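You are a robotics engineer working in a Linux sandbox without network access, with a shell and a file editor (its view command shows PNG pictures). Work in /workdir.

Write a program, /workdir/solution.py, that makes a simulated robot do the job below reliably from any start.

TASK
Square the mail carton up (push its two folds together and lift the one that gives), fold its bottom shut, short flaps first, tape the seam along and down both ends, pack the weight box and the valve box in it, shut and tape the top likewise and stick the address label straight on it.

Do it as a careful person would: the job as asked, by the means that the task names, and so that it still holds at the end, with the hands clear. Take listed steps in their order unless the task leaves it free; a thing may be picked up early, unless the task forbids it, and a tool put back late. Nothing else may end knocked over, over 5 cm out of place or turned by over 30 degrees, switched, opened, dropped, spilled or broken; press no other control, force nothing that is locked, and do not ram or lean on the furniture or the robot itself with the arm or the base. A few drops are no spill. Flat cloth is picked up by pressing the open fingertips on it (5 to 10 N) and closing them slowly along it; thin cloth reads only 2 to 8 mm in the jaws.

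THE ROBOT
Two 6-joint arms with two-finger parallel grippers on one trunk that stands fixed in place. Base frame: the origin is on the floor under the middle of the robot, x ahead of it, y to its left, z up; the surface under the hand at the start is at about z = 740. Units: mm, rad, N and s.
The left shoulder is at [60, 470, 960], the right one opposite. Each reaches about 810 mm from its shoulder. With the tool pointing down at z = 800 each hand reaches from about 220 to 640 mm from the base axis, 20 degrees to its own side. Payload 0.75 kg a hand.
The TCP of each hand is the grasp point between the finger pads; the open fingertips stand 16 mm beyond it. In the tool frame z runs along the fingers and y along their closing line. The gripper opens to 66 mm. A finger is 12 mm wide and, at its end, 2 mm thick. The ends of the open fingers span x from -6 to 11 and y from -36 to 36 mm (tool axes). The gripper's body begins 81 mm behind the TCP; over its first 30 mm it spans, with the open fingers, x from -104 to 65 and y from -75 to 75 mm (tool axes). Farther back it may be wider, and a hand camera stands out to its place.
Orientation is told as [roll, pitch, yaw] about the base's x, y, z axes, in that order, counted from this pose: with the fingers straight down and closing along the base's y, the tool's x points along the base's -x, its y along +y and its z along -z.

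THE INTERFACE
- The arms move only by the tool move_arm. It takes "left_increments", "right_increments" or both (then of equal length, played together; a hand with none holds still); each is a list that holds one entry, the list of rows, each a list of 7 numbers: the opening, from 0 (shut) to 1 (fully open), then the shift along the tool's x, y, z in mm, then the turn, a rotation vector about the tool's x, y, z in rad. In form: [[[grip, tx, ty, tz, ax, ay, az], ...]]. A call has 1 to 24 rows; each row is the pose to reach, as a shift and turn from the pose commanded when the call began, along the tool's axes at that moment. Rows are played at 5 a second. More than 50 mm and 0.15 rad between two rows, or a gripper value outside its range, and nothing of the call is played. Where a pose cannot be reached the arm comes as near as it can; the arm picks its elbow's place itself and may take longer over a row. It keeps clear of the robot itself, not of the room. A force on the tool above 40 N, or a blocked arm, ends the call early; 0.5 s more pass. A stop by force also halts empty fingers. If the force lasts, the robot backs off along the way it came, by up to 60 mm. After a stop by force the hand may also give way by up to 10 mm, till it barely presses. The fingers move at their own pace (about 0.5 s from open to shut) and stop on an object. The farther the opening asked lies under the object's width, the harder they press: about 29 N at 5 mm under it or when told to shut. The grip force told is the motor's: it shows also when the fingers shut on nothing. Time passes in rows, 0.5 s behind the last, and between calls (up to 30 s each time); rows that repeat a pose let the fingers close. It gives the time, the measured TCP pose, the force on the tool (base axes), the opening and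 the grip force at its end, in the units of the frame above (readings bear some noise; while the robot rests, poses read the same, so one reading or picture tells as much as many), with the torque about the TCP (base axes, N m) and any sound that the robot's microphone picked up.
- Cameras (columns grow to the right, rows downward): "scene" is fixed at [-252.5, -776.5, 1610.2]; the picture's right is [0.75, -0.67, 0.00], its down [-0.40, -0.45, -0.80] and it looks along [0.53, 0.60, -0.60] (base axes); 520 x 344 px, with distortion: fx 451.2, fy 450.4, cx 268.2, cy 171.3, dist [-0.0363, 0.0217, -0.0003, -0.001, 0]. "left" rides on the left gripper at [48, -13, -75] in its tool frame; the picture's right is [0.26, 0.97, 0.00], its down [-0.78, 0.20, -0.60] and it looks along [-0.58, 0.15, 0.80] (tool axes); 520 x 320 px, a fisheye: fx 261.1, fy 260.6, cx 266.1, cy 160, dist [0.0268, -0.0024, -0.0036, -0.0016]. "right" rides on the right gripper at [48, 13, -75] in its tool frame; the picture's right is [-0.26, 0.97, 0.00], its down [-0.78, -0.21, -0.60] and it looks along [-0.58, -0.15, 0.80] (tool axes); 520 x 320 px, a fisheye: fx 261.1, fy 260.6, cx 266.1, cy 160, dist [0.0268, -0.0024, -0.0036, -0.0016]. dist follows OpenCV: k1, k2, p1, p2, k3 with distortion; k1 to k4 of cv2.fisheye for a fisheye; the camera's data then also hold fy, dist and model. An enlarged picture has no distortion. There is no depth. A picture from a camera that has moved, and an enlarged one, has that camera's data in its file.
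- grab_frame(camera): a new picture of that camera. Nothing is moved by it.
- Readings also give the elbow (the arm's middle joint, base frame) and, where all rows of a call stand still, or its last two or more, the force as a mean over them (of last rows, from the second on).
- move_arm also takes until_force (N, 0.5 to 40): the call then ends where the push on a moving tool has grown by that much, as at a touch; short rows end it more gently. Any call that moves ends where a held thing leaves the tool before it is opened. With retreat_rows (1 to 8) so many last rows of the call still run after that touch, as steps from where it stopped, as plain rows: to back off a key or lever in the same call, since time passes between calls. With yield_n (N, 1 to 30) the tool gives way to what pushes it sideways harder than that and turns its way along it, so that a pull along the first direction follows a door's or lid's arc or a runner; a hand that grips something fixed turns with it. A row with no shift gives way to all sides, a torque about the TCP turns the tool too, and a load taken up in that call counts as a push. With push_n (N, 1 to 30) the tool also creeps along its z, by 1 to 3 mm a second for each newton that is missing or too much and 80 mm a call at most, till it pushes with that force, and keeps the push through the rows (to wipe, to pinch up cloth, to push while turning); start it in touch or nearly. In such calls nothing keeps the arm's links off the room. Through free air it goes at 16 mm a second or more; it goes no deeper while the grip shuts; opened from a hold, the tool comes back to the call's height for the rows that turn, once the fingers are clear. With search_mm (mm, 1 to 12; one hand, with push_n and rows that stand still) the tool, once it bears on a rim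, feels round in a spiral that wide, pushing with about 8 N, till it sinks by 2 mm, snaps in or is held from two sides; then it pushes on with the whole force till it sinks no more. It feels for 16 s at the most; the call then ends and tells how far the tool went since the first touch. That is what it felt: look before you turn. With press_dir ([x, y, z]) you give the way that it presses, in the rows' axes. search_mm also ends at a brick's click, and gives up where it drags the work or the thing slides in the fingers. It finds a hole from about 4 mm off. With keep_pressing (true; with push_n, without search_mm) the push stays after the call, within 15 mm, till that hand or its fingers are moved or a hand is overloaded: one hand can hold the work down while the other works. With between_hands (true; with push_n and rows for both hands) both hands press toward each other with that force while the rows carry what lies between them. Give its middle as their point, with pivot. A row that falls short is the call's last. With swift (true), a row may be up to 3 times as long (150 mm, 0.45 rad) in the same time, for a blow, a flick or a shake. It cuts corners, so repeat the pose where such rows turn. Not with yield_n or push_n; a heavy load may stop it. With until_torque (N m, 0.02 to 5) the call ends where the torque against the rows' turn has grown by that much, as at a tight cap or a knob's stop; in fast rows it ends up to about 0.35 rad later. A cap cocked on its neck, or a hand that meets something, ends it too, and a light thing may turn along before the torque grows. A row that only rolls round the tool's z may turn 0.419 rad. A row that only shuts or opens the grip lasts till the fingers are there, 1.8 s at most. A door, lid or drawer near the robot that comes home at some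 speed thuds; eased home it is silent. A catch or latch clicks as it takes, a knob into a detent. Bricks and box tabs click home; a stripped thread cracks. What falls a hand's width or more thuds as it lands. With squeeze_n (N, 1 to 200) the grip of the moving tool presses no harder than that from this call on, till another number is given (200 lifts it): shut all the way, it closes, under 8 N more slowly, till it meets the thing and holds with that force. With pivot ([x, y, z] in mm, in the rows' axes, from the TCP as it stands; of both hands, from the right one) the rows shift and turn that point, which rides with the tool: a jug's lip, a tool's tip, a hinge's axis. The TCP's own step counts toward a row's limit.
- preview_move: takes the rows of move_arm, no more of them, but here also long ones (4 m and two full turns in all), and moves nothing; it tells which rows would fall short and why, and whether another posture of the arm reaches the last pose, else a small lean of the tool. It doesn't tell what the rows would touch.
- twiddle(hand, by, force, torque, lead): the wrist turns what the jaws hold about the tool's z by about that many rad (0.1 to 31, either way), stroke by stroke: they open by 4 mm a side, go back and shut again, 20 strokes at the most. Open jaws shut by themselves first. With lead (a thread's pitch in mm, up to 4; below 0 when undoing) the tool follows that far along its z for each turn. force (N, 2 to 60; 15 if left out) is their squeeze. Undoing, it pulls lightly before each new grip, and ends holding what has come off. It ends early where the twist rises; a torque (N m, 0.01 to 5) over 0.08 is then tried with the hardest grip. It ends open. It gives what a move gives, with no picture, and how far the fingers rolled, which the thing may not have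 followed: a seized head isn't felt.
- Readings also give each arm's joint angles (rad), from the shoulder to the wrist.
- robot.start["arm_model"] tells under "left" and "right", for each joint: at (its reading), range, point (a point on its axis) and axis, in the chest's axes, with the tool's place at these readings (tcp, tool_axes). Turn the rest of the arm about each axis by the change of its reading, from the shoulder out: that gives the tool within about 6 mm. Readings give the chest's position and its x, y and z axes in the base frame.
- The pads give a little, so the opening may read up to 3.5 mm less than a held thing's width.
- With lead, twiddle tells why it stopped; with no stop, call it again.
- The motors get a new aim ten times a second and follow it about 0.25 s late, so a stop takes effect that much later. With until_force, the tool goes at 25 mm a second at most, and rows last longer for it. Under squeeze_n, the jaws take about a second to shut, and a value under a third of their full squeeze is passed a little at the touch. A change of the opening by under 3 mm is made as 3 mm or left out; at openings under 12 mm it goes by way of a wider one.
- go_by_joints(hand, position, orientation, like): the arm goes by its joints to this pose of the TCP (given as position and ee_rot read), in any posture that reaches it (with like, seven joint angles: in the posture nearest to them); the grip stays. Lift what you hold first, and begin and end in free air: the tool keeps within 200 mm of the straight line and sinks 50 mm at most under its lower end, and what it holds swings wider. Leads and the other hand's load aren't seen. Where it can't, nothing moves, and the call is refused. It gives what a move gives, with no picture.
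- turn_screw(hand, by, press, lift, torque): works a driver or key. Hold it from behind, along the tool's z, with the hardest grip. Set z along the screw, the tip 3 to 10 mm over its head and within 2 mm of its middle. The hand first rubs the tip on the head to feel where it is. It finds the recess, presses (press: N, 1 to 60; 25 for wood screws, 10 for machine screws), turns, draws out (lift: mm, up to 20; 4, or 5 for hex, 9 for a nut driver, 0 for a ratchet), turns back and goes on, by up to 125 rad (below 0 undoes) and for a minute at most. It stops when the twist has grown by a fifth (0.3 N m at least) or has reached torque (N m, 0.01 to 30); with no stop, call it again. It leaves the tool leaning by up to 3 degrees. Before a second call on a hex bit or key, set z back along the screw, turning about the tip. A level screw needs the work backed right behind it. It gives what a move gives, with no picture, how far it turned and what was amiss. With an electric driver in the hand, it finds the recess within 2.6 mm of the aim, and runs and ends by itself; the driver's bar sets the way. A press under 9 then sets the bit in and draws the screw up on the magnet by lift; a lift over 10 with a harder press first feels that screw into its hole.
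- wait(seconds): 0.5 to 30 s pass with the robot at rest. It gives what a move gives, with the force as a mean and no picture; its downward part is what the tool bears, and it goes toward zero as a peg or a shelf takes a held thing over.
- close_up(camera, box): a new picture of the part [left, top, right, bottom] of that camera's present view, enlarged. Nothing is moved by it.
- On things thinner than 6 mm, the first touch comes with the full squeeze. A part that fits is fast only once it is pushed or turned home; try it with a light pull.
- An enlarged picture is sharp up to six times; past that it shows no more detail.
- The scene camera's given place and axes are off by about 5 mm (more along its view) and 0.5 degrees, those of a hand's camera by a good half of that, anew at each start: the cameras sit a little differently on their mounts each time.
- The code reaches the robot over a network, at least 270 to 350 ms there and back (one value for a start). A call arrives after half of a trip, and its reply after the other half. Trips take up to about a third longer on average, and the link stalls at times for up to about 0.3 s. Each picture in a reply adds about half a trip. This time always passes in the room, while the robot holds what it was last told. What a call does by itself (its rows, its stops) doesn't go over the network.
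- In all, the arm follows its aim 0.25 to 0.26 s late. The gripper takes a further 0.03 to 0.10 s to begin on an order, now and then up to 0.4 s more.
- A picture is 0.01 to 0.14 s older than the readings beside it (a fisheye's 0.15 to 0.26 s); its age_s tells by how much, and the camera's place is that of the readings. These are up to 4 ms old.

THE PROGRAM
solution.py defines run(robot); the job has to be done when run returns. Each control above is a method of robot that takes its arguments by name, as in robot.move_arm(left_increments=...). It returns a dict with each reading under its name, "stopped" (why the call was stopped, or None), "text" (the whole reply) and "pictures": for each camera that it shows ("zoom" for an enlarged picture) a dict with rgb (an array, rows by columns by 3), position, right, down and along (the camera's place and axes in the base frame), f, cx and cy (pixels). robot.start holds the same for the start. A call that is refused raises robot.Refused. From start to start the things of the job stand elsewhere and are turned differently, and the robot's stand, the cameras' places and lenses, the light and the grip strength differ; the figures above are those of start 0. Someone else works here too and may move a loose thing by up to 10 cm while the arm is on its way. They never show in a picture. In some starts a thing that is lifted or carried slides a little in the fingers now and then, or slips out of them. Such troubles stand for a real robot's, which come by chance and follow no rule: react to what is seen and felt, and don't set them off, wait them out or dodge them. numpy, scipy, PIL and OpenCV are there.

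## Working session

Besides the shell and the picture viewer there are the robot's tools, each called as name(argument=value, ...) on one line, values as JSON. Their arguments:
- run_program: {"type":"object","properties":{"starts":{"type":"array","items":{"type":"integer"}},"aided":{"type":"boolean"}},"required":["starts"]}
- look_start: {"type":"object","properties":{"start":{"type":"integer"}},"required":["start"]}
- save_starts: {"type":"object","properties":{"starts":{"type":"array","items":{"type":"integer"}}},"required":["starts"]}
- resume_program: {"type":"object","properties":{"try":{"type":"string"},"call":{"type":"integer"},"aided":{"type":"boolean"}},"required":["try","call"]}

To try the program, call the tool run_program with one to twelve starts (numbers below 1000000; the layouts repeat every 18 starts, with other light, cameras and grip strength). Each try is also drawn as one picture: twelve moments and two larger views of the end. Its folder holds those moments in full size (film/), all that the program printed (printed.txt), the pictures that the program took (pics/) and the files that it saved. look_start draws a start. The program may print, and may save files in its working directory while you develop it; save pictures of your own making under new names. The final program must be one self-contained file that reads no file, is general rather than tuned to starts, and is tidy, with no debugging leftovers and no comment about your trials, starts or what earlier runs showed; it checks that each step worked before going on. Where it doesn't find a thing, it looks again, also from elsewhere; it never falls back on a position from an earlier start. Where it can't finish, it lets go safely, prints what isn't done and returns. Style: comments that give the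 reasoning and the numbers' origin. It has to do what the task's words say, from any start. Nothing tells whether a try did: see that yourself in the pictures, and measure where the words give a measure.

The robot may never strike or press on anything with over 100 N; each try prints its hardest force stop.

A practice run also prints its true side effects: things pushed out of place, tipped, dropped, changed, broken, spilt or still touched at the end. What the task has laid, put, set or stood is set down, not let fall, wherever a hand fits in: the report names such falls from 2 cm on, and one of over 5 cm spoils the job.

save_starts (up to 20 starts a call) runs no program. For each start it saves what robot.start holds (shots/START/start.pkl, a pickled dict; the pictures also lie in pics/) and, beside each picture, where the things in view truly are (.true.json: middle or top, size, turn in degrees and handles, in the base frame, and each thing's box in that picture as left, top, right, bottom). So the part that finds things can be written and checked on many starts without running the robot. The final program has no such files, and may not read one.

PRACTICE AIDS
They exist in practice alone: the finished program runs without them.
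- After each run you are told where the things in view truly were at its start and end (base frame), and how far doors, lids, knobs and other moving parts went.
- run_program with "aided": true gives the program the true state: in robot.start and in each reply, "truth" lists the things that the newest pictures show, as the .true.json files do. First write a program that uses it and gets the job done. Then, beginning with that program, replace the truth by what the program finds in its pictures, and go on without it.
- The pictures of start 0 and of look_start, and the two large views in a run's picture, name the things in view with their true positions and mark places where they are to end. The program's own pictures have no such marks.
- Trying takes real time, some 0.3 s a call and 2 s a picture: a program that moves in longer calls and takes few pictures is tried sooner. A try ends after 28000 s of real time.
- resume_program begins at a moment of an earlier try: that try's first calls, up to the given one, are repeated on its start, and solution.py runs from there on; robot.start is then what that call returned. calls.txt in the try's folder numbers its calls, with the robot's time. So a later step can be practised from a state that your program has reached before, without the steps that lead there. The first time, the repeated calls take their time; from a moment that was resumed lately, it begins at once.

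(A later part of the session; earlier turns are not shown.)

```bash
cd /workdir; cat src/7_job.py
```

```text
# ---------------------------------------------------------------------------- the job

# Only along a narrow band does the left arm reach the flaps and the right one the far end wall.
BAND = vec(405, -205, np.radians(27))
STATIONS = [vec(x, y, np.radians(yaw)) for x, y, yaw in product(range(370, 451, 10), range(-235, -140, 7),
                                                                range(16, 35, 3))]
LABEL_PLACES = (-42, 42)      # the middles of the two flaps, across the carton
TRIES = 5         # of each step
SQUEEZE = 14      # N on a box, which is light card


def apart(a, b):
    return np.linalg.norm(a[:2] - b[:2]) + 200 * abs(a[2] - b[2])


def only(path, *legs):
    return {leg: path[leg] for leg in legs}


class Job(Looker):
    def __init__(self, robot):
        super().__init__(robot)
        self.home = None          # the tape gun's own place
        self.laid = None          # where it was last seen or laid down, unless it has slipped since
        self.packed = []
        self.passes = {BOTTOM_UP: 0, UPRIGHT: 0}      # of the tape gun, over each seam
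        self.skew = 0             # how far the left hand is turned on the label

    def follow(self, path, *legs, **options):
        for leg in legs:
            self.move(path[leg], **options)

    def arrived(self, within, what, *names):
        for name in names or SIDE:
            check(np.linalg.norm(self.arms[name].p - self.arms[name].aim.p) < within, what)

    def rest(self, *names):
        for name in names or SIDE:
            self.travel(name, REST[name], 0 if name in self.loads else 1)

    def close_in(self, name, plan, *hands):
        """Takes hands to the 'near' leg of the path plan(x), and gives that path as seen from there."""
        path = plan(self.x[name])
        self.approach(path)
        self.glance(name, *hands)
        self.follow(path, 'near')
        self.settle(*hands)
        path = plan(self.glance(name, *hands))
        self.mark(*hands)
        return path

    def let_go(self, name):
        del self.loads[name]
        self.arms[name].tip = TIP

    def lies_free(self, body, *but):
        """The room round a thing put down as `body`; it may not reach over the table's edge."""
        points = cloud(body)
        return min(self.clearance(points, self.obstacles(*but)), on_plan(self.table, points).min() + AMPLE)

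    # ------------------------------------------------------------------------ the boxes

    def take_box(self, name, hand_name, plan):
        """Takes a box by the first legs of the path plan(x), and gives that path."""
        arm, path = self.arms[hand_name], self.close_in(name, plan, hand_name)
        self.follow(path, 'near', 'grip', step=6)
        self.arrived(9, f'a finger landed on the {name}', hand_name)
        self.move({hand_name: arm.aim._replace(grip=0)}, hold=6, squeeze_n=SQUEEZE)
        self.loads[hand_name] = Load(name, (cloud(self.things.pop(name)) - arm.p) @ arm.R, arm.aim)
        self.follow(path, 'lift', step=6)
        self.holds(name, hand_name)
        return path

    def holds(self, name, hand_name):
        check(-7 < self.arms[hand_name].gap - BOXES[name][1][1] < 6, f'the {name} is not in the hand')

    def set_down(self, name, hand_name, path):
        self.holds(name, hand_name)
        self.follow(path, 'down', step=4)
        self.trail = {}
        self.let_go(hand_name)
        self.move({hand_name: self.arms[hand_name].aim._replace(grip=1)}, hold=2)
        self.follow(path, 'off')

    def route(self, name, places, cost):
        """The best way for the left hand to take a box to one of the places: plan(x), goal and room."""
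        x, obstacles = self.x[name], self.obstacles(name)
        costs = {tuple(p): cost(p) for p in places if self.lies_free(box(name, p), name) > 12}
        goals = [vec(*p) for p in sorted(costs, key=costs.get)[:24]]

        def way(grasp, floor=-np.inf):
            room = self.judge([only(carrying(name, x, x, grasp), 'above', 'grip')], obstacles, floor)
            aim = box_aim(name, x, grasp._replace(lean=0), TABLE, 0)
            load = (cloud(box(name, x)) - aim.p) @ aim.R
            # A box that is held off its middle hangs down, so it can only be drawn along the table.
            ways = product(goals, (0, -40, 50, 100, 150), (10, 55, 100) if abs(grasp.shift) < 20 else (10,))
            return best(ways, lambda w, low: self.judge([carrying(name, x, w[0], grasp, *w[1:])], obstacles, low, load),
                        lambda w: costs[tuple(w[0])] + abs(w[1]) / 60 + w[2] / 12, floor, min(room, 12))

        grasps = [Grasp(*g) for g in product((0, 15, -15, 30, -30, 45, -45), (0.15, 0.4, -0.15, -0.4), (0, np.pi),
                                             (0, 0.25, -0.25, 0.45, -0.45))]
        grasp, room = best(grasps, lambda grasp, floor: way(grasp, floor)[1],
                           lambda g: 0.1 * abs(g.shift) + 5 * abs(g.pitch - 0.15) + 16 * abs(g.lean), ample=12)
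        goal, back, up = way(grasp)[0]
        return partial(carrying, name, goal=goal, grasp=grasp, back=back, up=up), goal, room

    def carry(self, name, plan, goal, room):
        check(room > -9, f'there is no way to take the {name}')
        path = self.take_box(name, 'left', plan)
        self.follow(path, 'carry', step=14, twist=0.08)
        self.set_down(name, 'left', path)
        self.place(name, goal)

    def clear_boxes(self):
        """The boxes lie where the left hand has to work, so they are put beyond the feeder."""
        left = max(self.x['label'][1] + 110, 200)
        places = [vec(x, left + y, yaw) for x, y, yaw in product((270, 300, 365, 430, 490), range(20, 250, 45),
                                                                 (0, np.pi / 2))]

        def cost(name, p):
            """The first box goes farthest, which leaves the way open for the second."""
            body = box(name, p)
            tight = max(AMPLE - self.lies_free(body, name), 55 - distance(cloud(body), self.obstacles(name)), 0)
            return (abs(p[0] - 340) + p[1] * (3 - 2 * len(waiting))) / 40 + tight / 3

        while waiting := [name for name in BOXES if self.x[name][1] < left]:
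            for name in waiting if self.tries else ():
                self.look(name, 'left')
            routes = {name: self.route(name, places, partial(cost, name)) for name in waiting}
            name = max(waiting, key=lambda name: min(routes[name][2], 8) - self.x[name][0] / 100)
            self.carry(name, *routes[name])

    def pack(self, name):
        if not (self.tries and self.lies_inside(name)):
            self.put_inside(name)
            check(self.lies_inside(name), f'the {name} is not in the carton')
        self.things.pop(name, None)
        self.packed.append(name)

    def put_inside(self, name):
        """The left hand cannot reach down into the carton, so it hands each box on by way of the table."""
        carton = Place(self.x['carton'], UPRIGHT)
        base = TABLE + CARD + sum(BOXES[other][1][2] for other in self.packed)

        def plan(x):
            return packing(name, x, carton, base)

        def room(x, floor=-np.inf):
            return self.judge([only(plan(x), 'above', 'grip', 'lift')], self.obstacles(name), floor)

        self.rest('right')
        if room(self.look(name, 'left')) < 8:
            places = [vec(x, y, yaw) for x, y, yaw in product(range(270, 400, 15), range(0, 100, 15), (0, 0.5, 1))]
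            self.carry(name, *self.route(name, places, lambda p: -min(room(p, 0), self.lies_free(box(name, p), name))))
        self.rest('left')
        carton = Place(self.look('carton', 'right', stay=('left',)), UPRIGHT)
        path = self.take_box(name, 'right', plan)
        self.follow(path, 'carry')
        self.holds(name, 'right')
        self.settle('right')
        self.glance('carton', *SIDE)
        self.follow(path, 'lower', step=12)
        self.settle('right')
        self.set_down(name, 'right', path)

    # ------------------------------------------------------------------------ moving the carton

    def work(self, stage, x):
        """The paths that a stage of the job takes with the carton at x."""
        carton = Place(x, UPRIGHT if 'top' in stage else BOTTOM_UP)
        paths = [turning(x, x, (int('top' in stage),) * 2)]
        if 'short' in stage:
            paths += [folding_short(carton)] + [spreading(carton)] * ('top' in stage)
        if 'seal' in stage:
            paths += [taping(carton), folding_long(carton, -30 if 'top' in stage else -3)]
        return paths

    def landing(self, goal, height):
        """The carton's pose once it stands at the goal; if it was turned, its upper flaps are yet unfolded."""
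        return np.r_[goal, 0, self.x['carton'][4:] if height == self.height else np.zeros(3)]

    def station(self, stage, plan):
        """Where the stage has the most room, together with the path plan(goal) that leads there."""
        obstacles, height = self.obstacles('carton', 'tape gun'), UPRIGHT if 'top' in stage else BOTTOM_UP

        def room(goal, floor):
            ends, path = np.array([Place(goal, 0).at(0, y, 0) for y in (-LONG, LONG)]), plan(goal)
            value = on_plan(self.table, ends).min() - 10
            if value > floor:
                value = min(value, self.judge(self.work(stage, goal) + [only(path, 'turn', 'off')], obstacles, floor))
            if value > floor:
                value = min(value, self.clearance(swept(path, standing(self.landing(goal, height), height)), obstacles))
            return value

        return best(STATIONS, room, lambda goal: apart(goal, BAND) / 30)

    def handle(self, plan, goal, height):
        """Moves the carton between both hands along the path plan(x), to stand at the goal."""
        path, end = plan(self.x['carton']), self.landing(goal, height)
        room = self.room_for([path], swept(path, standing(end, height)))
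        if room(self.things['tape gun'], -np.inf) < min(6, self.judge([path], None)):
            self.take_gun()
            self.lay_gun(self.gun_place(room))
        path = self.close_in('carton', plan, *SIDE)
        self.follow(path, 'near', 'press', step=5)
        for leg, step in (('lift', 8), ('turn', 16), ('down', 6)):
            span = np.linalg.norm(self.left.point() - self.right.point())
            check(-9 < span - 2 * END < 20, 'the carton is not between the hands')
            self.follow(path, leg, step=step)
        self.trail = {}
        self.height = height
        self.place('carton', end)
        self.follow(path, 'off', step=10)

    def bring(self, stage):
        """Looks at the carton and, if the stage is short of room there, shifts it to a better place."""
        x = self.look('carton', *SIDE)
        room = self.judge(self.work(stage, x), self.obstacles('carton', 'tape gun'))
        if room < 10:
            turned = (int(self.height == UPRIGHT),) * 2
            goal, better = self.station(stage, lambda goal: turning(x, goal, turned))
            if better > room + 4:
                self.handle(lambda x: turning(x, goal, turned), goal, self.height)
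                x = self.look('carton', *SIDE)
        return Place(x, self.height)

    def squaring_room(self, x, shift, lean, obstacles, floor):
        """The room to square the carton up at x and to take it between the hands afterwards."""
        after = vec(*Place(x, 0).at(0, -shift, 0)[:2], x[2], np.pi / 2)
        paths = [squaring(x, shift, lean), only(standing_up(after, after), 'above', 'near', 'lift')]
        room = min(self.clearance(cloud(solid(lying(pose), x[2])), obstacles) for pose in (x, after))
        return min(room, self.judge(paths, obstacles, floor)) if room > floor else room

    def lay_out(self):
        """Drags the flat carton, if need be, to where both hands have room at its folds."""
        x = self.look('carton', *SIDE) if self.tries else self.x['carton']
        if x[3] > 0.7:            # too far open to be pressed flat
            return
        fixed, bulk = self.obstacles('carton', 'tape gun'), self.things['tape gun']

        def room(option, floor, obstacles=fixed):
            goal, shift, lean, near = option
            ends = np.array([Place(goal, 0).at(0, y, 0) for y in (140, -310)])
            value = min(on_plan(self.table, ends).min() - 30, self.squaring_room(goal, shift, lean, obstacles, floor))
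            if goal is not x and value > floor:
                passing = self.clearance(cloud(solid(flat((x + goal) / 2), (x + goal)[2] / 2)), obstacles)
                value = min(value, passing + 6, self.judge([dragging(x, goal, near)], obstacles, floor - 10) + 10)
            if obstacles is fixed and value > max(floor, 10):     # the gun can be set aside, at a price
                value = min(value, max(10, room(option, 10, bulk)))
            return value

        goals = [vec(*p, x[3]) for p in product(range(350, 460, 25), range(-200, 0, 22), np.arange(-1, 4) * 0.12)]
        options = [*product([x], (20, 60, 100), (0.3, 0.4), [0]), *product(goals, (20, 60), (0.3, 0.4), (0, 70, 105))]
        option, free = best(options, room, lambda o: (o[0] is not x) * 5 + o[3] / 100 + 20 * o[2] + apart(o[0], x) / 60)
        goal, shift, lean, near = option
        if room(option, 0, bulk) < min(8, free - 2):
            self.take_gun()
            self.lay_gun(self.gun_place(lambda bulk, floor: room(option, floor, bulk)))
        if goal is not x:
            path = self.close_in('carton', lambda x: dragging(x, goal, near), *SIDE)
            self.trail = {}
            self.follow(path, 'near', 'press', 'drag', step=8, twist=0.03)
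            self.place('carton', goal)
            self.follow(path, 'off')
            x = self.look('carton', *SIDE)
            check(self.squaring_room(x, shift, lean, self.obstacles('carton'), 0) > 3, 'the carton did not slide along')

    def span_error(self, angle):
        """How much farther apart the fingertips are than the folds of a carton opened by that angle."""
        tips = [self.arms[name].point(FOLD_TIPS[name]) for name in SIDE]
        return np.linalg.norm(tips[0] - tips[1]) - np.hypot(237 + 167 * np.cos(angle), 167 * np.sin(angle))

    def square_up(self):
        if self.tries:
            self.lay_out()
        x, obstacles = self.x['carton'], self.obstacles('carton')
        if x[3] > 1.48:
            return
        option = best(product(range(0, 121, 20), (0.3, 0.4, 0.5)),
                      lambda o, floor: self.squaring_room(x, *o, obstacles, floor),
                      lambda o: abs(o[0] - 20) / 40 + 20 * o[1])[0]
        self.follow(self.close_in('carton', lambda x: squaring(x, *option), *SIDE), 'near', 'back up', step=4)
        x = self.x['carton']
        # The fold is only 7 mm high. Where the right fingertip passes over it, it tries again lower.
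        for lower in np.arange(0, 7, 2) + (0, -2, 1, -3, 2)[self.tries]:
            path = squaring(x, *option, lower)
            self.follow(path, 'low', step=5)
< truncated lines 289-344 >
....fold(path, 'long')
        self.wait(4)
        self.follow(path, 'off', step=12)
        self.place('carton', np.r_[self.x['carton'][:5], -0.45, -0.45])
        check(self.look('carton', *SIDE)[5:].max() < -0.25, 'the long flaps did not stay open')

    # ------------------------------------------------------------------------ the tape

    def find_gun(self):
        """Looks at the gun. If someone else has moved it, its own place has moved along."""
        x = self.look('tape gun', 'right')
        if self.laid is not None and np.linalg.norm(x[:2] - self.laid[:2]) > 25:
            self.home = self.home + x - self.laid
        self.laid = x
        return x

    def gun_skew(self, x):
        """The least turn of the hand against the gun at x that keeps the wrist off the end of its range."""
        return best((0, 0.08, -0.08, 0.16, -0.16), lambda skew, floor: self.judge([gun_lifting(x, skew)], None, floor),
                    lambda skew: 40 * abs(skew), ample=10)[0]

    def take_gun(self):
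        path = self.close_in('tape gun', partial(gun_lifting, skew=self.gun_skew(self.find_gun())), 'right')
        self.follow(path, 'near', 'grip', step=6)
        self.arrived(9, 'a finger landed on the tape gun', 'right')
        self.move({'right': self.right.aim._replace(grip=0)}, hold=6, squeeze_n=SQUEEZE)
        self.holds_gun()
        del self.things['tape gun']
        self.laid = None
        self.loads['right'] = Load('tape gun', cloud(moved(GUN_BULK, *gun_in_hand(GUN_HELD))), self.right.aim)
        self.follow(path, 'lift', step=8, twist=0.06)
        self.move({'right': self.right.aim}, hold=4, squeeze_n=200)
        self.holds_gun()
        self.trail = {}

    def holds_gun(self):
        check(17 < self.right.gap < 30, 'the tape gun is not in the hand')

    def lay_gun(self, x):
        """Its nose meets the table first, and it pivots back in the jaws as the hand comes upright."""
        x = x + (0, 0, self.gun_skew(x))
        path = gun_lifting(x)
        down, end = {'down': {'right': path['lift']['right'][::-1]}}, path['grip']['right'][0]
        self.approach(down)
        self.follow(down, 'down', step=8, twist=0.06)
        with suppress(Trouble):       # if it has sunk in the jaws, it lies on the table before the hand is down
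            self.move({'right': end._replace(p=end.p + 3 * UP, grip=0)}, step=5, squeeze_n=SQUEEZE)
        self.let_go('right')
        self.place('tape gun', x)
        self.laid = x
        self.move({'right': self.right.aim._replace(grip=end.grip)}, hold=3)
        self.follow(path, 'above', step=15)

    def gun_place(self, room_beside):
        """The place nearest to the gun's own that leaves room; room_beside(shape, floor) tells how much."""
        def room(x, floor):
            bulk = gun(x, GUN_BULK)
            value = self.lies_free(bulk, 'tape gun') - 6
            if value > floor:
                value = min(value, self.judge([gun_lifting(x, self.gun_skew(x))], self.obstacles('tape gun'), floor))
            return min(value, room_beside(bulk, floor)) if value > floor else value

        places = [self.home + (x, y, 0) for x, y in product(range(-100, 61, 20), range(-240, 21, 20))]
        return best(places, room, lambda x: np.linalg.norm(x - self.home) / 25)[0]

    def room_for(self, paths, points):
        """How much room a shape leaves for the paths and for points of the carton."""
        return lambda bulk, floor: min(distance(points, bulk) - 6, self.judge(paths, bulk, floor))

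    def gun_held(self):
        """How the gun sits in the jaws, from the red of its handle and hub."""
        def model(x):
            origin, axes = gun_in_hand(x)
            return [moved(GUN_RED, self.right.point(origin), self.right.R @ axes)]

        views = [self.view(name) for name in SIDE] + [self.close_up(model(GUN_HELD)[0].middle[1], 130)]
        found = fit(views, model, GUN_HELD, vec(0.03, 8, 1, 3))
        check(found.points > 40 and found.wrong < 0.2, 'the tape gun is not to be seen in the hand')
        return found.x

    def aim_gun(self, plan):
        """The path plan(held, tipped) for the gun as it now sits, tipped as far as the arm reaches."""
        held = self.gun_held()
        origin, axes = gun_in_hand(held)
        self.right.tip = origin + axes @ ROLLER
        paths = {tipped: plan(held, tipped) for tipped in (0.9, 0.95, 1.0, 1.05)}
        return paths[best(paths, lambda tipped, floor: self.judge([only(paths[tipped], 'over', 'press')], None, floor),
                          lambda tipped: -20 * tipped, ample=5)[0]]

    def tape(self):
        # Tape takes within 13 mm of the seam. Under its press the roller gives way by some 7 mm
        # towards the robot; further passes go to either side, in case it was off by more.
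        x, aside = self.x['carton'], 7 + (0, 6, -7, 11, 0)[self.passes[self.height]]
        plan = partial(taping, Place((*Place(x, 0).at(aside, 0, 0)[:2], x[2]), self.height))
        self.approach(plan(), 'right')
        self.settle('right')
        path = self.aim_gun(plan)
        self.follow(path, 'near')
        self.settle('right')
        self.follow(path, 'up', 'land', step=5)
        check(self.right.gap < 23.8, 'the roller has caught on the edge')      # the jaws read 22 mm unless pried
        self.follow(path, 'start', step=5)
        self.follow(path, 'pin', step=12)
        self.follow(path, 'along', 'over', 'press', 'down', step=5)
        self.follow(path, 'cut', step=8)
        self.follow(path, 'off')
        self.passes[self.height] += 1

    def seal(self, end):
        """Folds the long flaps, which the left hand then holds shut, and tapes the seam."""
        carton = self.bring(end + ' seal')
        path = folding_long(carton, min(90, np.degrees(self.x['carton'][5:].min())) - 3)
        self.fold(path, 'long')
        self.follow(path, 'apart', 'span', 'off', step=8)
        self.place('carton', np.r_[self.x['carton'][:4], (np.pi / 2,) * 3])
        self.look('carton', 'right', stay=('left',))
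        self.take_gun()
        self.tape()
        later = self.work('top seal', self.x['carton']) if end == 'bottom' else []
        self.lay_gun(self.gun_place(self.room_for(later[:1], cloud(self.things['carton']))))
        check(self.tape_lies(), 'the tape did not take all along')

    def return_gun(self):
        if np.linalg.norm(self.x['tape gun'][:2] - self.home[:2]) > 25:
            bulk, x = gun(self.home, GUN_BULK), self.look('carton', *SIDE)
            laying, others = gun_lifting(self.home, self.gun_skew(self.home)), self.obstacles('carton', 'tape gun')

            def room(goal, floor):
                body = solid(self.model('carton')(np.r_[goal, x[3:]]), goal[2])
                value = min(AMPLE, distance(cloud(bulk), body) - 10)
                for path, obstacles in ((laying, body), (turning(x, goal, (1, 1)), others)):
                    value = min(value, self.judge([path], obstacles, floor)) if value > floor else value
                return value

            if room(x[:3], 0) < 5:
                goal = best(STATIONS, room)[0]
                self.handle(lambda x: turning(x, goal, (1, 1)), goal, UPRIGHT)
                self.rest('left')
            self.take_gun()
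            self.lay_gun(self.home)
        x = self.find_gun()
        check(np.linalg.norm(x[:2] - self.home[:2]) < 40 and abs(x[2] - self.home[2]) < 0.4, 'the gun is out of place')

    # ------------------------------------------------------------------------ the label

    def label_room(self, carton, across, skew, floor):
        return self.judge([labelling(carton, across, skew)], self.obstacles('carton'), floor)

    def take_label(self, carton):
        """Peels the label off with the hand turned so that it also reaches one of the flaps."""
        self.rest('right')
        x = self.look('label', 'left')

        def room(option, floor):
            return min(self.judge([peeling(x, option[1])], self.obstacles('label'), floor),
                       self.label_room(carton, *option, floor))

        self.skew = best(product(LABEL_PLACES, np.arange(-6, 7) * 0.1), room, lambda o: 15 * abs(o[1]))[0][1]
        path = peeling(x, self.skew)
        self.approach(path)
        self.glance('label', 'left')
        self.follow(path, 'near', step=15)
        self.settle('left')
        self.follow(path, 'grip', step=5)
        self.move({'left': self.left.aim._replace(grip=0)}, hold=4, squeeze_n=200)
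        self.loads['left'] = Load('label', cloud(label_held(vec(self.skew, 0, 0, 0.25, 0.25))), self.left.aim)
        self.follow(path, 'lift', step=8)

    def label_in_hand(self):
        """The hand's skew on the label and its shift along and across it, as the right camera sees them."""
        self.outlook('right', self.left.point(), 260)
        self.glance('carton', 'right')
        views = [self.views[0], self.close_up(self.left.point(), 120)]
        found = max((fit(views, lambda x: [moved(label_held(x), self.left.p, self.left.R)],
                         vec(self.skew + turned, 0, 0, 0.25, 0.25), vec(0.3, 8, 8, 0.25, 0.25))
                     for turned in (0, -0.4, 0.4)), key=lambda f: f.points)
        if found.points < 50:
            with suppress(Trouble):       # if it is still on the feeder, the pinch has missed
                self.glance('label')
                self.let_go('left')
            raise Trouble('the label is not to be seen in the hand')
        return found.x[:3]

    def stick_label(self):
        carton = Place(self.look('carton', 'right', stay=('left',)), UPRIGHT)
        if 'left' not in self.loads:
            self.take_label(carton)
        across = best(LABEL_PLACES, lambda across, floor: self.label_room(carton, across, self.skew, floor))[0]
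        self.approach(labelling(carton, across, self.skew), 'left')
        self.settle('left')
        path = labelling(carton, across, *self.label_in_hand())
        self.follow(path, 'above', 'lay', step=5)
        self.approach(path, 'right')
        self.follow(path, 'press', step=10)
        self.follow(path, 'half', step=6)
        self.follow(path, 'open', hold=2)
        self.let_go('left')
        self.follow(path, 'out', 'dab', step=7)
        self.follow(path, 'off')

    def check_label(self):
        x = self.look('carton', *SIDE)
        guesses = [vec(*Place(x, 0).at(across, 0, 0)[:2], x[2] + np.pi / 2) for across in LABEL_PLACES]
        found = find(self.views, partial(label, z=UPRIGHT + FACE + 2), guesses, ANYWHERE)
        check(sure(found) and np.linalg.norm(found.x[:2] - x[:2]) < 65, 'the label is not on the carton')
        check(abs(shortest(found.x[2] - guesses[0][2])) < 0.1, 'the label is askew')

    # ------------------------------------------------------------------------ the whole

    def begin(self):
        self.survey()
        self.home = self.laid = self.x['tape gun']

    def steps(self):
        return [('find the things', self.begin),
                ('put the boxes aside', self.clear_boxes),
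                ('lay the carton out', self.lay_out),
                ('square the carton up', self.square_up),
                ('stand it on end', self.stand_up),
                ('fold the short bottom flaps', partial(self.fold_short, 'bottom')),
                ('shut and tape the bottom', partial(self.seal, 'bottom')),
                ('turn it upright', self.turn_over),
                ('spread the top flaps', self.spread),
                *[('pack the ' + name, partial(self.pack, name)) for name in BOXES],
                ('fold the short top flaps', partial(self.fold_short, 'top')),
                ('shut and tape the top', partial(self.seal, 'top')),
                ('stick the label on', self.stick_label),
                ('put the tape gun back', self.return_gun),
                ('see that the label sits straight', self.check_label),
                ('take the hands away', self.rest)]

    def back_out(self, name):
        """Takes a hand back along its fingers, and up, until it is clear."""
        arm = self.arms[name]
        aims = [Aim(arm.p + far * unit(up * UP - arm.R[:, 2]), arm.R, arm.grip)
                for far, up in product((10, 50, 110, 190), (0.4, 1.5))]
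        obstacles, load = self.obstacles(), self.loads[name].points if name in self.loads else None
        aim, room = best(aims, lambda aim, floor: self.rehearse(name, [aim], obstacles, load, floor)[0],
                         lambda aim: np.linalg.norm(aim.p - arm.p) / 30)
        self.move({name: aim}, step=12)

    def put_back(self, name):
        """Lays what a hand holds where it was taken from."""
        load = self.loads[name]
        if load.name == 'tape gun':
            return self.lay_gun(self.x['tape gun'])
        self.travel(name, load.taken._replace(p=load.taken.p + 60 * UP))
        self.move({name: load.taken}, step=5)
        self.let_go(name)
        self.move({name: load.taken._replace(grip=0.4 if load.name == 'label' else 1)}, hold=2)
        self.back_out(name)

    def recover(self, keep):
        """Puts down what is held, except the thing to `keep`, and brings both hands to rest.

        Each part of that is tried even if the one before fails.
        """
        going_on = suppress(Exception)
        for name, load in list(self.loads.items()):
            arm = self.arms[name]
            if load.name != 'label' and arm.gap < 8:      # it has slipped out and lies below the hand
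                self.x[load.name] = np.r_[arm.point(load.points.mean(0))[:2], self.x[load.name][2]]
                self.trail = {}
                self.let_go(name)
        with going_on:
            self.retrace()
        for name in ('right', 'left'):
            if name in self.loads and self.arms[name].grip > 0:
                self.let_go(name)
            with going_on:
                self.back_out(name)
        for name in [name for name, load in self.loads.items() if load.name != keep]:
            with going_on:
                self.put_back(name)
        for name in set(self.x) - {*self.packed, *(load.name for load in self.loads.values())}:
            self.place(name, self.x[name])
        with going_on:
            self.rest()

    def attempt(self, step):
        """Whether the step succeeded in one of its tries."""
        for self.tries in range(TRIES):
            try:
                check(all(load.name == 'label' for load in self.loads.values()), 'a hand is not free')
                step()
                return True
            except Exception as trouble:      # whatever it is, the hands must not be left where they are
                print(f'Trouble: {trouble}.')
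                self.recover(keep='label' if self.tries < TRIES - 1 else None)
        return False


def run(robot):
    job = Job(robot)
    steps = job.steps()
    for done, (_, step) in enumerate(steps):
        if not job.attempt(step):
            print('Not done:', ', '.join(name for name, _ in steps[done:]) + '.')
            return
```

```bash
cd /workdir; sed -n 415,490p runs/087_start40/log.txt | cut -c1-250
```

```text
365 861 take_box:66/close_in:48 l[359 312 799] e[-1 -1 -1] F[2 -1 4] g65.9
366 862 take_box:66/close_in:48 l[360 312 800] e[-1 -1 0] F[0 1 -7] g65.9
367 862 grab:left take_box:66/close_in:49
368 862 clos:scene take_box:66/close_in:49
@ look weight box [364 313 0] err [-1.7 -0.4 0.3] n329 w0.01 s0.3 |
369 864 take_box:67/follow:32 l[360 312 800] e[0 -1 0] F[-1 2 -6] g65.9
370 866 take_box:67/follow:32 l[365 312 773] e[0 -1 0] F[-5 2 4] g65.9
371 868 carry:110/take_box:69 l[366 311 773] e[2 -1 0] F[-7 4 1] g54.4
372 870 take_box:71/follow:32 l[363 314 777] e[-1 1 -4] F[1 0 -8] g55.0
373 875 carry:111/follow:32 l[345 59 779] e[0 -1 -2] F[-7 12 2] g54.4 | K[416 -195 792] y25 t90 bb90 bt-24 fb90 ft-22 lb91 lt-0 lw89 rt0
374 876 set_down:80/follow:32 l[346 59 779] e[1 -1 7] F[-4 8 14] g54.4
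375 878 carry:112/set_down:83 l[345 59 770] e[0 -1 -2] F[1 -2 3] g65.9
376 880 set_down:84/follow:32 l[343 58 860] e[-2 -2 -3] F[-1 2 -4] g65.9
@ carry weight box {'goal': array([345.,  60.,   1.]), 'grasp': Grasp(shift=0, pitch=0.15, turn=0, lean=0), 'back': 0, 'up': 10} 12.0
377 884 put_inside:156/rest:40 l[327 419 1046] e[0 -1 0] F[7 -2 3] g65.9 | K[416 -195 792] y25 t90 bt-24 rb91 rt0
378 888 pack:136/put_inside:157 r[265 -261 1045] e[1 -2 -3] F[-5 -5 -2] g65.9 | K[416 -195 792] y25 t90 bb90 bt-24 fb90 ft-22 lb91 lt-0 lw89 rb91 rt0
379 888 grab:right pack:136/put_inside:157
380 888 grab:left pack:136/put_inside:157
381 888 clos:scene pack:136/put_inside:157
@ look carton [414 -195 24 1 1 -24 -23] err [-1.8 -0.1 -0.5] n352 w0.00 s0.5 | K[416 -195 792] y25 t90 bb90 bt-24 fb90 ft-22 lb91 lt-0 lw89 rb91 rt0
382 894 take_box:66/close_in:45 r[344 58 841] e[-1 -2 -2] F[-8 -14 1] g65.9
383 894 grab:right take_box:66/close_in:46
384 894 clos:scene take_box:66/close_in:46 | K[416 -195 792] y25 t90 bb90 bt-24 fb90 ft-22 lb91 lt-0 lw89 rb91
@ look weight box [347 63 57] err [-0.8 0.1 0.2] n247 w0.01 s0.3 |
385 897 close_in:47/follow:32 r[346 58 798] e[1 -2 -3] F[2 3 4] g65.9
386 898 take_box:66/close_in:48 r[344 58 797] e[-1 -2 -4] F[9 16 -3] g65.9
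387 899 take_box:66/close_in:48 r[345 61 803] e[0 1 2] F[7 15 -2] g65.9
388 900 take_box:66/close_in:48 r[346 60 803] e[1 0 2] F[6 12 -3] g65.9
389 901 take_box:66/close_in:48 r[344 60 802] e[-1 0 1] F[-5 -9 2] g65.9
390 901 grab:right take_box:66/close_in:49
391 901 clos:scene take_box:66/close_in:49
@ look weight box [348 64 57] err [-0.3 0.6 0.2] n250 w0.01 s0.3 |
392 904 take_box:67/follow:32 r[346 63 800] e[-1 -1 -1] F[-9 -16 1] g65.9
393 905 take_box:67/follow:32 r[347 65 772] e[-1 1 -1] F[2 1 3] g65.9
394 908 put_inside:158/take_box:69 r[348 64 771] e[0 0 -2] F[-6 -12 3] g54.4
395 910 take_box:71/follow:32 r[345 59 774] e[-3 -5 -19] F[1 2 -10] g54.4
396 912 put_inside:159/follow:32 r[340 48 778] e[0 0 0] F[-8 -15 -4] g54.4 STOPPED stopped in row 7 (right hand): the force on the tool passed its limit at 40 N (the reading
@ TROUBLE an arm was stopped on its way ['pack:136', 'put_inside:159', 'follow:32', 'move:-1272', 'play:-1310', 'go_on:-1304'] 
397 917 attempt:632/recover:609 r[345 61 798] e[0 1 -3] F[9 17 -3] g65.9
398 918 recover:614/back_out:583 r[344 61 805] e[-1 0 -3] F[2 5 -4] g65.9
399 919 recover:614/back_out:583 l[326 421 1054] e[0 0 -2] F[-1 1 -5] g65.9
400 920 recover:621/rest:40 l[326 420 1047] e[-1 0 0] F[2 0 4] g65.9
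401 926 recover:621/rest:40 r[400 -487 1044] e[3 1 -6] F[9 0 2] g65.9 | K[416 -195 792] y25 t90 bb90 bt-24 fb90 ft-22 lt-0 rb91
402 927 recover:621/rest:40 r[338 -561 1044] e[5 0 -6] F[8 -3 3] g65.9 | K[416 -195 792] y25 t90 bt-24 rb91
403 931 attempt:628/pack:135 r[338 -297 964] e[3 -1 -3] F[1 -1 4] g65.9 | K[416 -195 792] y25 t90 bb90 bt-24 fb90 ft-22 lb91 lt-0 lw89 rb91
404 931 grab:right attempt:628/pack:135 | K[416 -195 792] y25 t90 bb90 bt-24 fb90 ft-22 lb91 lt-0 lw89 rb91 rt0
@ inside weight box False
405 935 put_inside:152/rest:40 r[336 -560 1044] e[3 0 -6] F[1 0 -6] g65.9 | K[416 -195 792] y25 t90 bt-24 rb91 rt0
406 938 pack:136/put_inside:153 l[244 86 894] e[1 2 0] F[-3 8 0] g65.9 | K[416 -195 792] y25 t90 bb90 bt-24 fb90 ft-22 lb91 lt-0 lw89 rt0
407 938 grab:left pack:136/put_inside:153
408 938 clos:scene pack:136/put_inside:153
@ look weight box [346 62 57] err [-0.9 -1.1 0.1] n278 w0.01 s0.3 |
409 943 put_inside:156/rest:40 l[327 420 1045] e[0 0 -2] F[8 -1 2] g65.9 | K[416 -195 792] y25 t90 bt-24 rb91 rt0
410 946 pack:136/put_inside:157 r[317 -325 1046] e[4 -1 -3] F[-2 -1 0] g65.9 | K[416 -195 792] y25 t90 bb90 bt-24 fb90 ft-22 lb91 lt-0 lw89 rb91 rt0
411 946 grab:right pack:136/put_inside:157
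412 946 grab:left pack:136/put_inside:157
413 946 clos:scene pack:136/put_inside:157
@ look carton [415 -196 24 1 0 -23 -24] err [-1. -0.6 -0.6] n372 w0.00 s0.4 | K[416 -195 792] y25 t90 bb90 bt-24 fb90 ft-22 lb91 lt-0 lw89 rb91 rt0
414 953 take_box:66/close_in:45 r[346 61 842] e[-1 -1 -1] F[-8 -15 0] g65.9
415 953 grab:right take_box:66/close_in:46
416 953 clos:scene take_box:66/close_in:46 | K[416 -195 792] y25 t90 bb90 bt-24 fb90 ft-22 lb91 lt-0 lw89 rb91
@ look weight box [346 63 57] err [-1.3 0. -0.1] n230 w0.01 s0.3 |
417 956 close_in:47/follow:32 r[346 62 800] e[-1 0 -1] F[1 3 4] g65.9
418 956 grab:right take_box:66/close_in:49
419 956 clos:scene take_box:66/close_in:49
@ look weight box [346 63 57] err [-1.1 0.2 -0. ] n232 w0.01 s0.3 |
420 958 take_box:67/follow:32 r[346 63 800] e[0 0 -1] F[-1 -2 2] g65.9
421 960 take_box:67/follow:32 r[345 65 773] e[0 2 0] F[2 4 3] g65.9
422 962 put_inside:158/take_box:69 r[346 63 770] e[0 0 -3] F[0 -2 4] g54.4
423 964 take_box:71/follow:32 r[343 59 773] e[-2 -4 -20] F[5 8 -11] g54.4
424 966 put_inside:159/follow:32 r[337 45 775] e[0 0 0] F[-6 -12 -3] g54.4 STOPPED stopped in row 7 (right hand): the force on the tool passed its limit at 40 N (the reading
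@ TROUBLE an arm was stopped on its way ['pack:136', 'put_inside:159', 'follow:32', 'move:-1272', 'play:-1310', 'go_on:-1304'] 
425 972 attempt:632/recover:609 r[347 65 800] e[0 3 -1] F[8 14 -4] g65.9
426 972 recover:614/back_out:583 r[348 66 809] e[1 2 -1] F[-1 -1 -5] g65.9
427 974 recover:614/back_out:583 l[327 421 1054] e[0 0 -1] F[-1 -1 -4] g65.9
428 974 recover:621/rest:40 l[327 420 1048] e[0 0 1] F[2 0 4] g65.9
```

```bash
cd /workdir; grep -n "def packing" -B32 -A30 src/4_paths.py; ls runs/087_start40
```

```text
245-Grasp = namedtuple('Grasp', 'shift pitch turn lean')
246-
247-
248-def box_aim(name, x, grasp, base, grip):
249-    """A hand on a box whose bottom is at `base`."""
250-    R = rz(grasp.turn) @ rx(grasp.lean) @ ry(-grasp.pitch) @ DOWN
251-    return Place(x, base).aim(vec(grasp.shift, 0, BOXES[name][1][2] - 3), R, grip, tip=ZERO)
252-
253-
254-def carrying(name, x, goal, grasp, back=0, up=10):
255-    """Takes a box from x to the goal with the left hand, drawing it `back` towards the robot first.
256-
257-    Beside the robot's platform the hand has to lean away; the box aligns itself in the jaws.
258-    """
259-    def at(x, up, grip=0, lean=0):
260-        return box_aim(name, x, grasp._replace(lean=lean), TABLE + up, grip)
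261-
262-    free, goal = x - (back, 0, 0), vec(*goal[:2], x[2] + shortest(goal[2] - x[2]))
263-    lean = grasp.lean
264-    grip = at(x, 0, 1, lean)
265-    near = grip._replace(p=grip.p - (28 + 35 * abs(lean)) * grip.R[:, 2])      # in along the fingers
266-    legs = {'above': [near._replace(p=near.p + 55 * UP)], 'near': [near], 'grip': [grip],
267-            'lift': [at(x, 8 + 25 * abs(lean), 0, lean)],
268-            'carry': [*[at(free, z + 25 * abs(lean), 0, lean) for z in (8, up)], at(goal, up), at(goal, 8)],
269-            'down': [at(goal, -1)], 'off': [at(goal, -1, 1), at(goal, 90, 1)]}
270-    return {leg: {'left': aims} for leg, aims in legs.items()}
271-
272-
273-PACK_GRASP = Grasp(0, 0.15, 0, 0)       # pitched, so that the housing clears the spread flap
274-OVER_FLAPS = UPRIGHT + RIM + 10
275-
276-
277:def packing(name, x, carton, base):
278-    """Takes a box from x and sets it down across the carton's middle.
279-
280-    The boxes are stacked there because the short flaps' edges swing to 34 mm from the middle.
281-    """
282-    x = vec(*x[:2], carton.yaw + shortest(x[2] - carton.yaw))
283-    inside = (*carton.at(-4, 0, 0)[:2], carton.yaw)
284-    beside = (*(0.25 * x[:2] + 0.75 * carton.at(0, END + 75, 0)[:2]), carton.yaw)
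285-
286-    def at(x, base, grip=0):
287-        return box_aim(name, x, PACK_GRASP, base, grip)
288-
289-    return {'above': {'right': [at(x, TABLE + 70, 1)]},
290-            'near': {'right': [at(x, TABLE + 28, 1)]},
291-            'grip': {'right': [at(x, TABLE, 1)]},
292-            'lift': {'right': [at(x, TABLE + 20)]},
293-            'carry': {'right': [at(x, TABLE + 60), at(beside, OVER_FLAPS), at(inside, OVER_FLAPS)]},
294-            'lower': {'right': [at(inside, base + 18)]},
295-            'down': {'right': [at(inside, base - 1)]},
296-            'off': {'right': [at(inside, base - 1, 1), at(inside, OVER_FLAPS, 1)]}}
297-
298-
299-# The gun is too heavy to hold level by friction. It is picked with the hand upright and then let
300-# pivot in the jaws until its handle rests against the housing; GUN_HELD is how it then sits:
301-# the tilt between hand and gun, and the TCP's x, y and z in the gun's frame.
302-GUN_PICK = vec(0, -42, -17.6, 2)
303-GUN_HELD = vec(0.92, -51, -17.9, -3.7)
304-ROLL = 7          # N on the roller; tape takes from about 4 N on
305-
306-
307-def gun_in_hand(held):
calls.txt
film
film.png
log.txt
marks.pkl
pics
printed.txt
solution.py
truth.json
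views.pkl
```

```bash
cd /workdir; ls runs/087_start40/film; sed -n 392,398p runs/087_start40/calls.txt | cut -c1-600; for s in 44 57 58 59 60 63 67; do echo == $s; grep -A2 "put_inside:158/take_box:69" runs/087_start$s/log.txt | cut -c1-140; done
```

```text
00_0s.png
01_29s.png
02_76s.png
03_114s.png
04_171s.png
05_243s.png
06_410s.png
07_567s.png
08_753s.png
09_884s.png
10_1032s.png
11_1156s.png
392 903.6 s move_arm
393 905.4 s move_arm
394 908.2 s move_arm
395 909.9 s move_arm
396 912.1 s move_arm
397 916.9 s move_arm
398 918.0 s move_arm
== 44
349 883 put_inside:158/take_box:69 r[310 -2 772] e[-1 -1 -1] F[0 -1 4] g54.4
350 885 take_box:71/follow:32 r[308 -3 783] e[-3 -2 -10] F[0 2 -10] g54.4
351 890 put_inside:159/follow:32 r[379 -159 964] e[-2 0 -9] F[8 9 -4] g54.4
--
403 977 put_inside:158/take_box:69 r[317 -2 777] e[2 -1 0] F[-1 -1 3] g50.9
404 979 take_box:71/follow:32 r[316 -2 794] e[0 -1 -3] F[1 0 -7] g50.9
405 984 put_inside:159/follow:32 r[379 -159 971] e[-1 -1 -6] F[8 8 -1] g50.9
== 57
379 916 put_inside:158/take_box:69 r[292 0 771] e[3 0 -2] F[0 0 3] g54.5
380 918 take_box:71/follow:32 r[290 -2 785] e[1 -2 -8] F[0 -1 -9] g54.1
381 923 put_inside:159/follow:32 r[381 -176 968] e[-1 0 -5] F[8 9 -3] g54.1
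--
433 1013 put_inside:158/take_box:69 r[293 -1 776] e[3 -1 -1] F[-2 0 4] g50.8
434 1015 take_box:71/follow:32 r[292 -2 794] e[1 -2 -3] F[-1 0 -6] g50.8
435 1020 put_inside:159/follow:32 r[383 -178 974] e[1 -2 -3] F[6 8 1] g50.8
== 58
403 948 put_inside:158/take_box:69 r[343 30 772] e[0 -1 -1] F[-4 -8 3] g54.4
404 950 take_box:71/follow:32 r[342 27 780] e[-2 -4 -13] F[-1 0 -10] g54.4
405 956 put_inside:159/follow:32 r[367 -117 964] e[-3 -3 -9] F[8 11 -4] g54.4
--
452 1040 put_inside:158/take_box:69 r[349 11 773] e[2 -3 -4] F[-2 -2 3] g50.8
453 1042 take_box:71/follow:32 r[348 11 791] e[1 -3 -6] F[0 0 -7] g50.8
454 1047 put_inside:159/follow:32 r[366 -106 972] e[0 -1 -4] F[8 10 0] g50.8
== 59
348 841 put_inside:158/take_box:69 r[281 -2 772] e[0 1 -1] F[0 0 5] g54.4
349 843 take_box:71/follow:32 r[279 -6 785] e[-2 -3 -8] F[1 2 -10] g54.4
350 848 put_inside:159/follow:32 r[393 -212 964] e[-2 -2 -8] F[8 7 -4] g54.4
--
397 927 put_inside:158/take_box:69 r[278 -4 774] e[-2 0 -3] F[-2 -6 3] g51.0
398 929 take_box:71/follow:32 r[278 -4 793] e[-2 0 -4] F[1 0 -6] g51.0
399 935 put_inside:159/follow:32 r[393 -209 974] e[-1 1 -3] F[8 6 0] g51.0
== 60
358 876 put_inside:158/take_box:69 r[285 2 770] e[0 -1 -3] F[0 1 3] g54.4
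359 878 take_box:71/follow:32 r[283 2 785] e[-2 -1 -8] F[1 1 -9] g54.4
360 884 put_inside:159/follow:32 r[381 -169 968] e[-1 2 -5] F[8 8 -4] g54.4
--
415 972 put_inside:158/take_box:69 r[288 -1 776] e[0 -1 -1] F[2 6 7] g51.1
416 974 take_box:71/follow:32 r[287 -1 796] e[-1 -1 -1] F[0 0 -6] g51.1
417 979 put_inside:159/follow:32 r[380 -169 975] e[-2 1 -1] F[8 8 1] g51.1
== 63
436 1037 put_inside:158/take_box:69 r[300 -1 772] e[0 -1 -1] F[1 0 6] g54.3
437 1039 take_box:71/follow:32 r[296 -3 784] e[-3 -3 -9] F[0 1 -10] g54.3
438 1045 put_inside:159/follow:32 r[367 -204 967] e[-3 2 -6] F[8 7 -3] g54.3
--
484 1121 put_inside:158/take_box:69 r[288 -2 776] e[2 -2 -1] F[0 -1 4] g51.0
485 1123 take_box:71/follow:32 r[287 -2 794] e[1 -2 -3] F[0 0 -8] g51.0
486 1129 put_inside:159/follow:32 r[374 -217 974] e[-2 1 -2] F[8 6 0] g51.0
== 67
408 993 put_inside:158/take_box:69 r[284 73 768] e[-1 0 -5] F[4 11 5] g54.2
409 995 take_box:71/follow:32 r[282 71 783] e[-3 -3 -10] F[-1 -2 -10] g54.2
410 1000 put_inside:159/follow:32 r[333 -27 965] e[-1 1 -7] F[7 14 -2] g54.2
--
462 1087 put_inside:158/take_box:69 r[288 -5 774] e[2 -1 -3] F[0 -1 3] g51.1
463 1089 take_box:71/follow:32 r[288 -5 794] e[2 -2 -3] F[-1 -2 -7] g51.1
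464 1095 put_inside:159/follow:32 r[402 -172 974] e[-1 3 -3] F[7 8 0] g51.1
```

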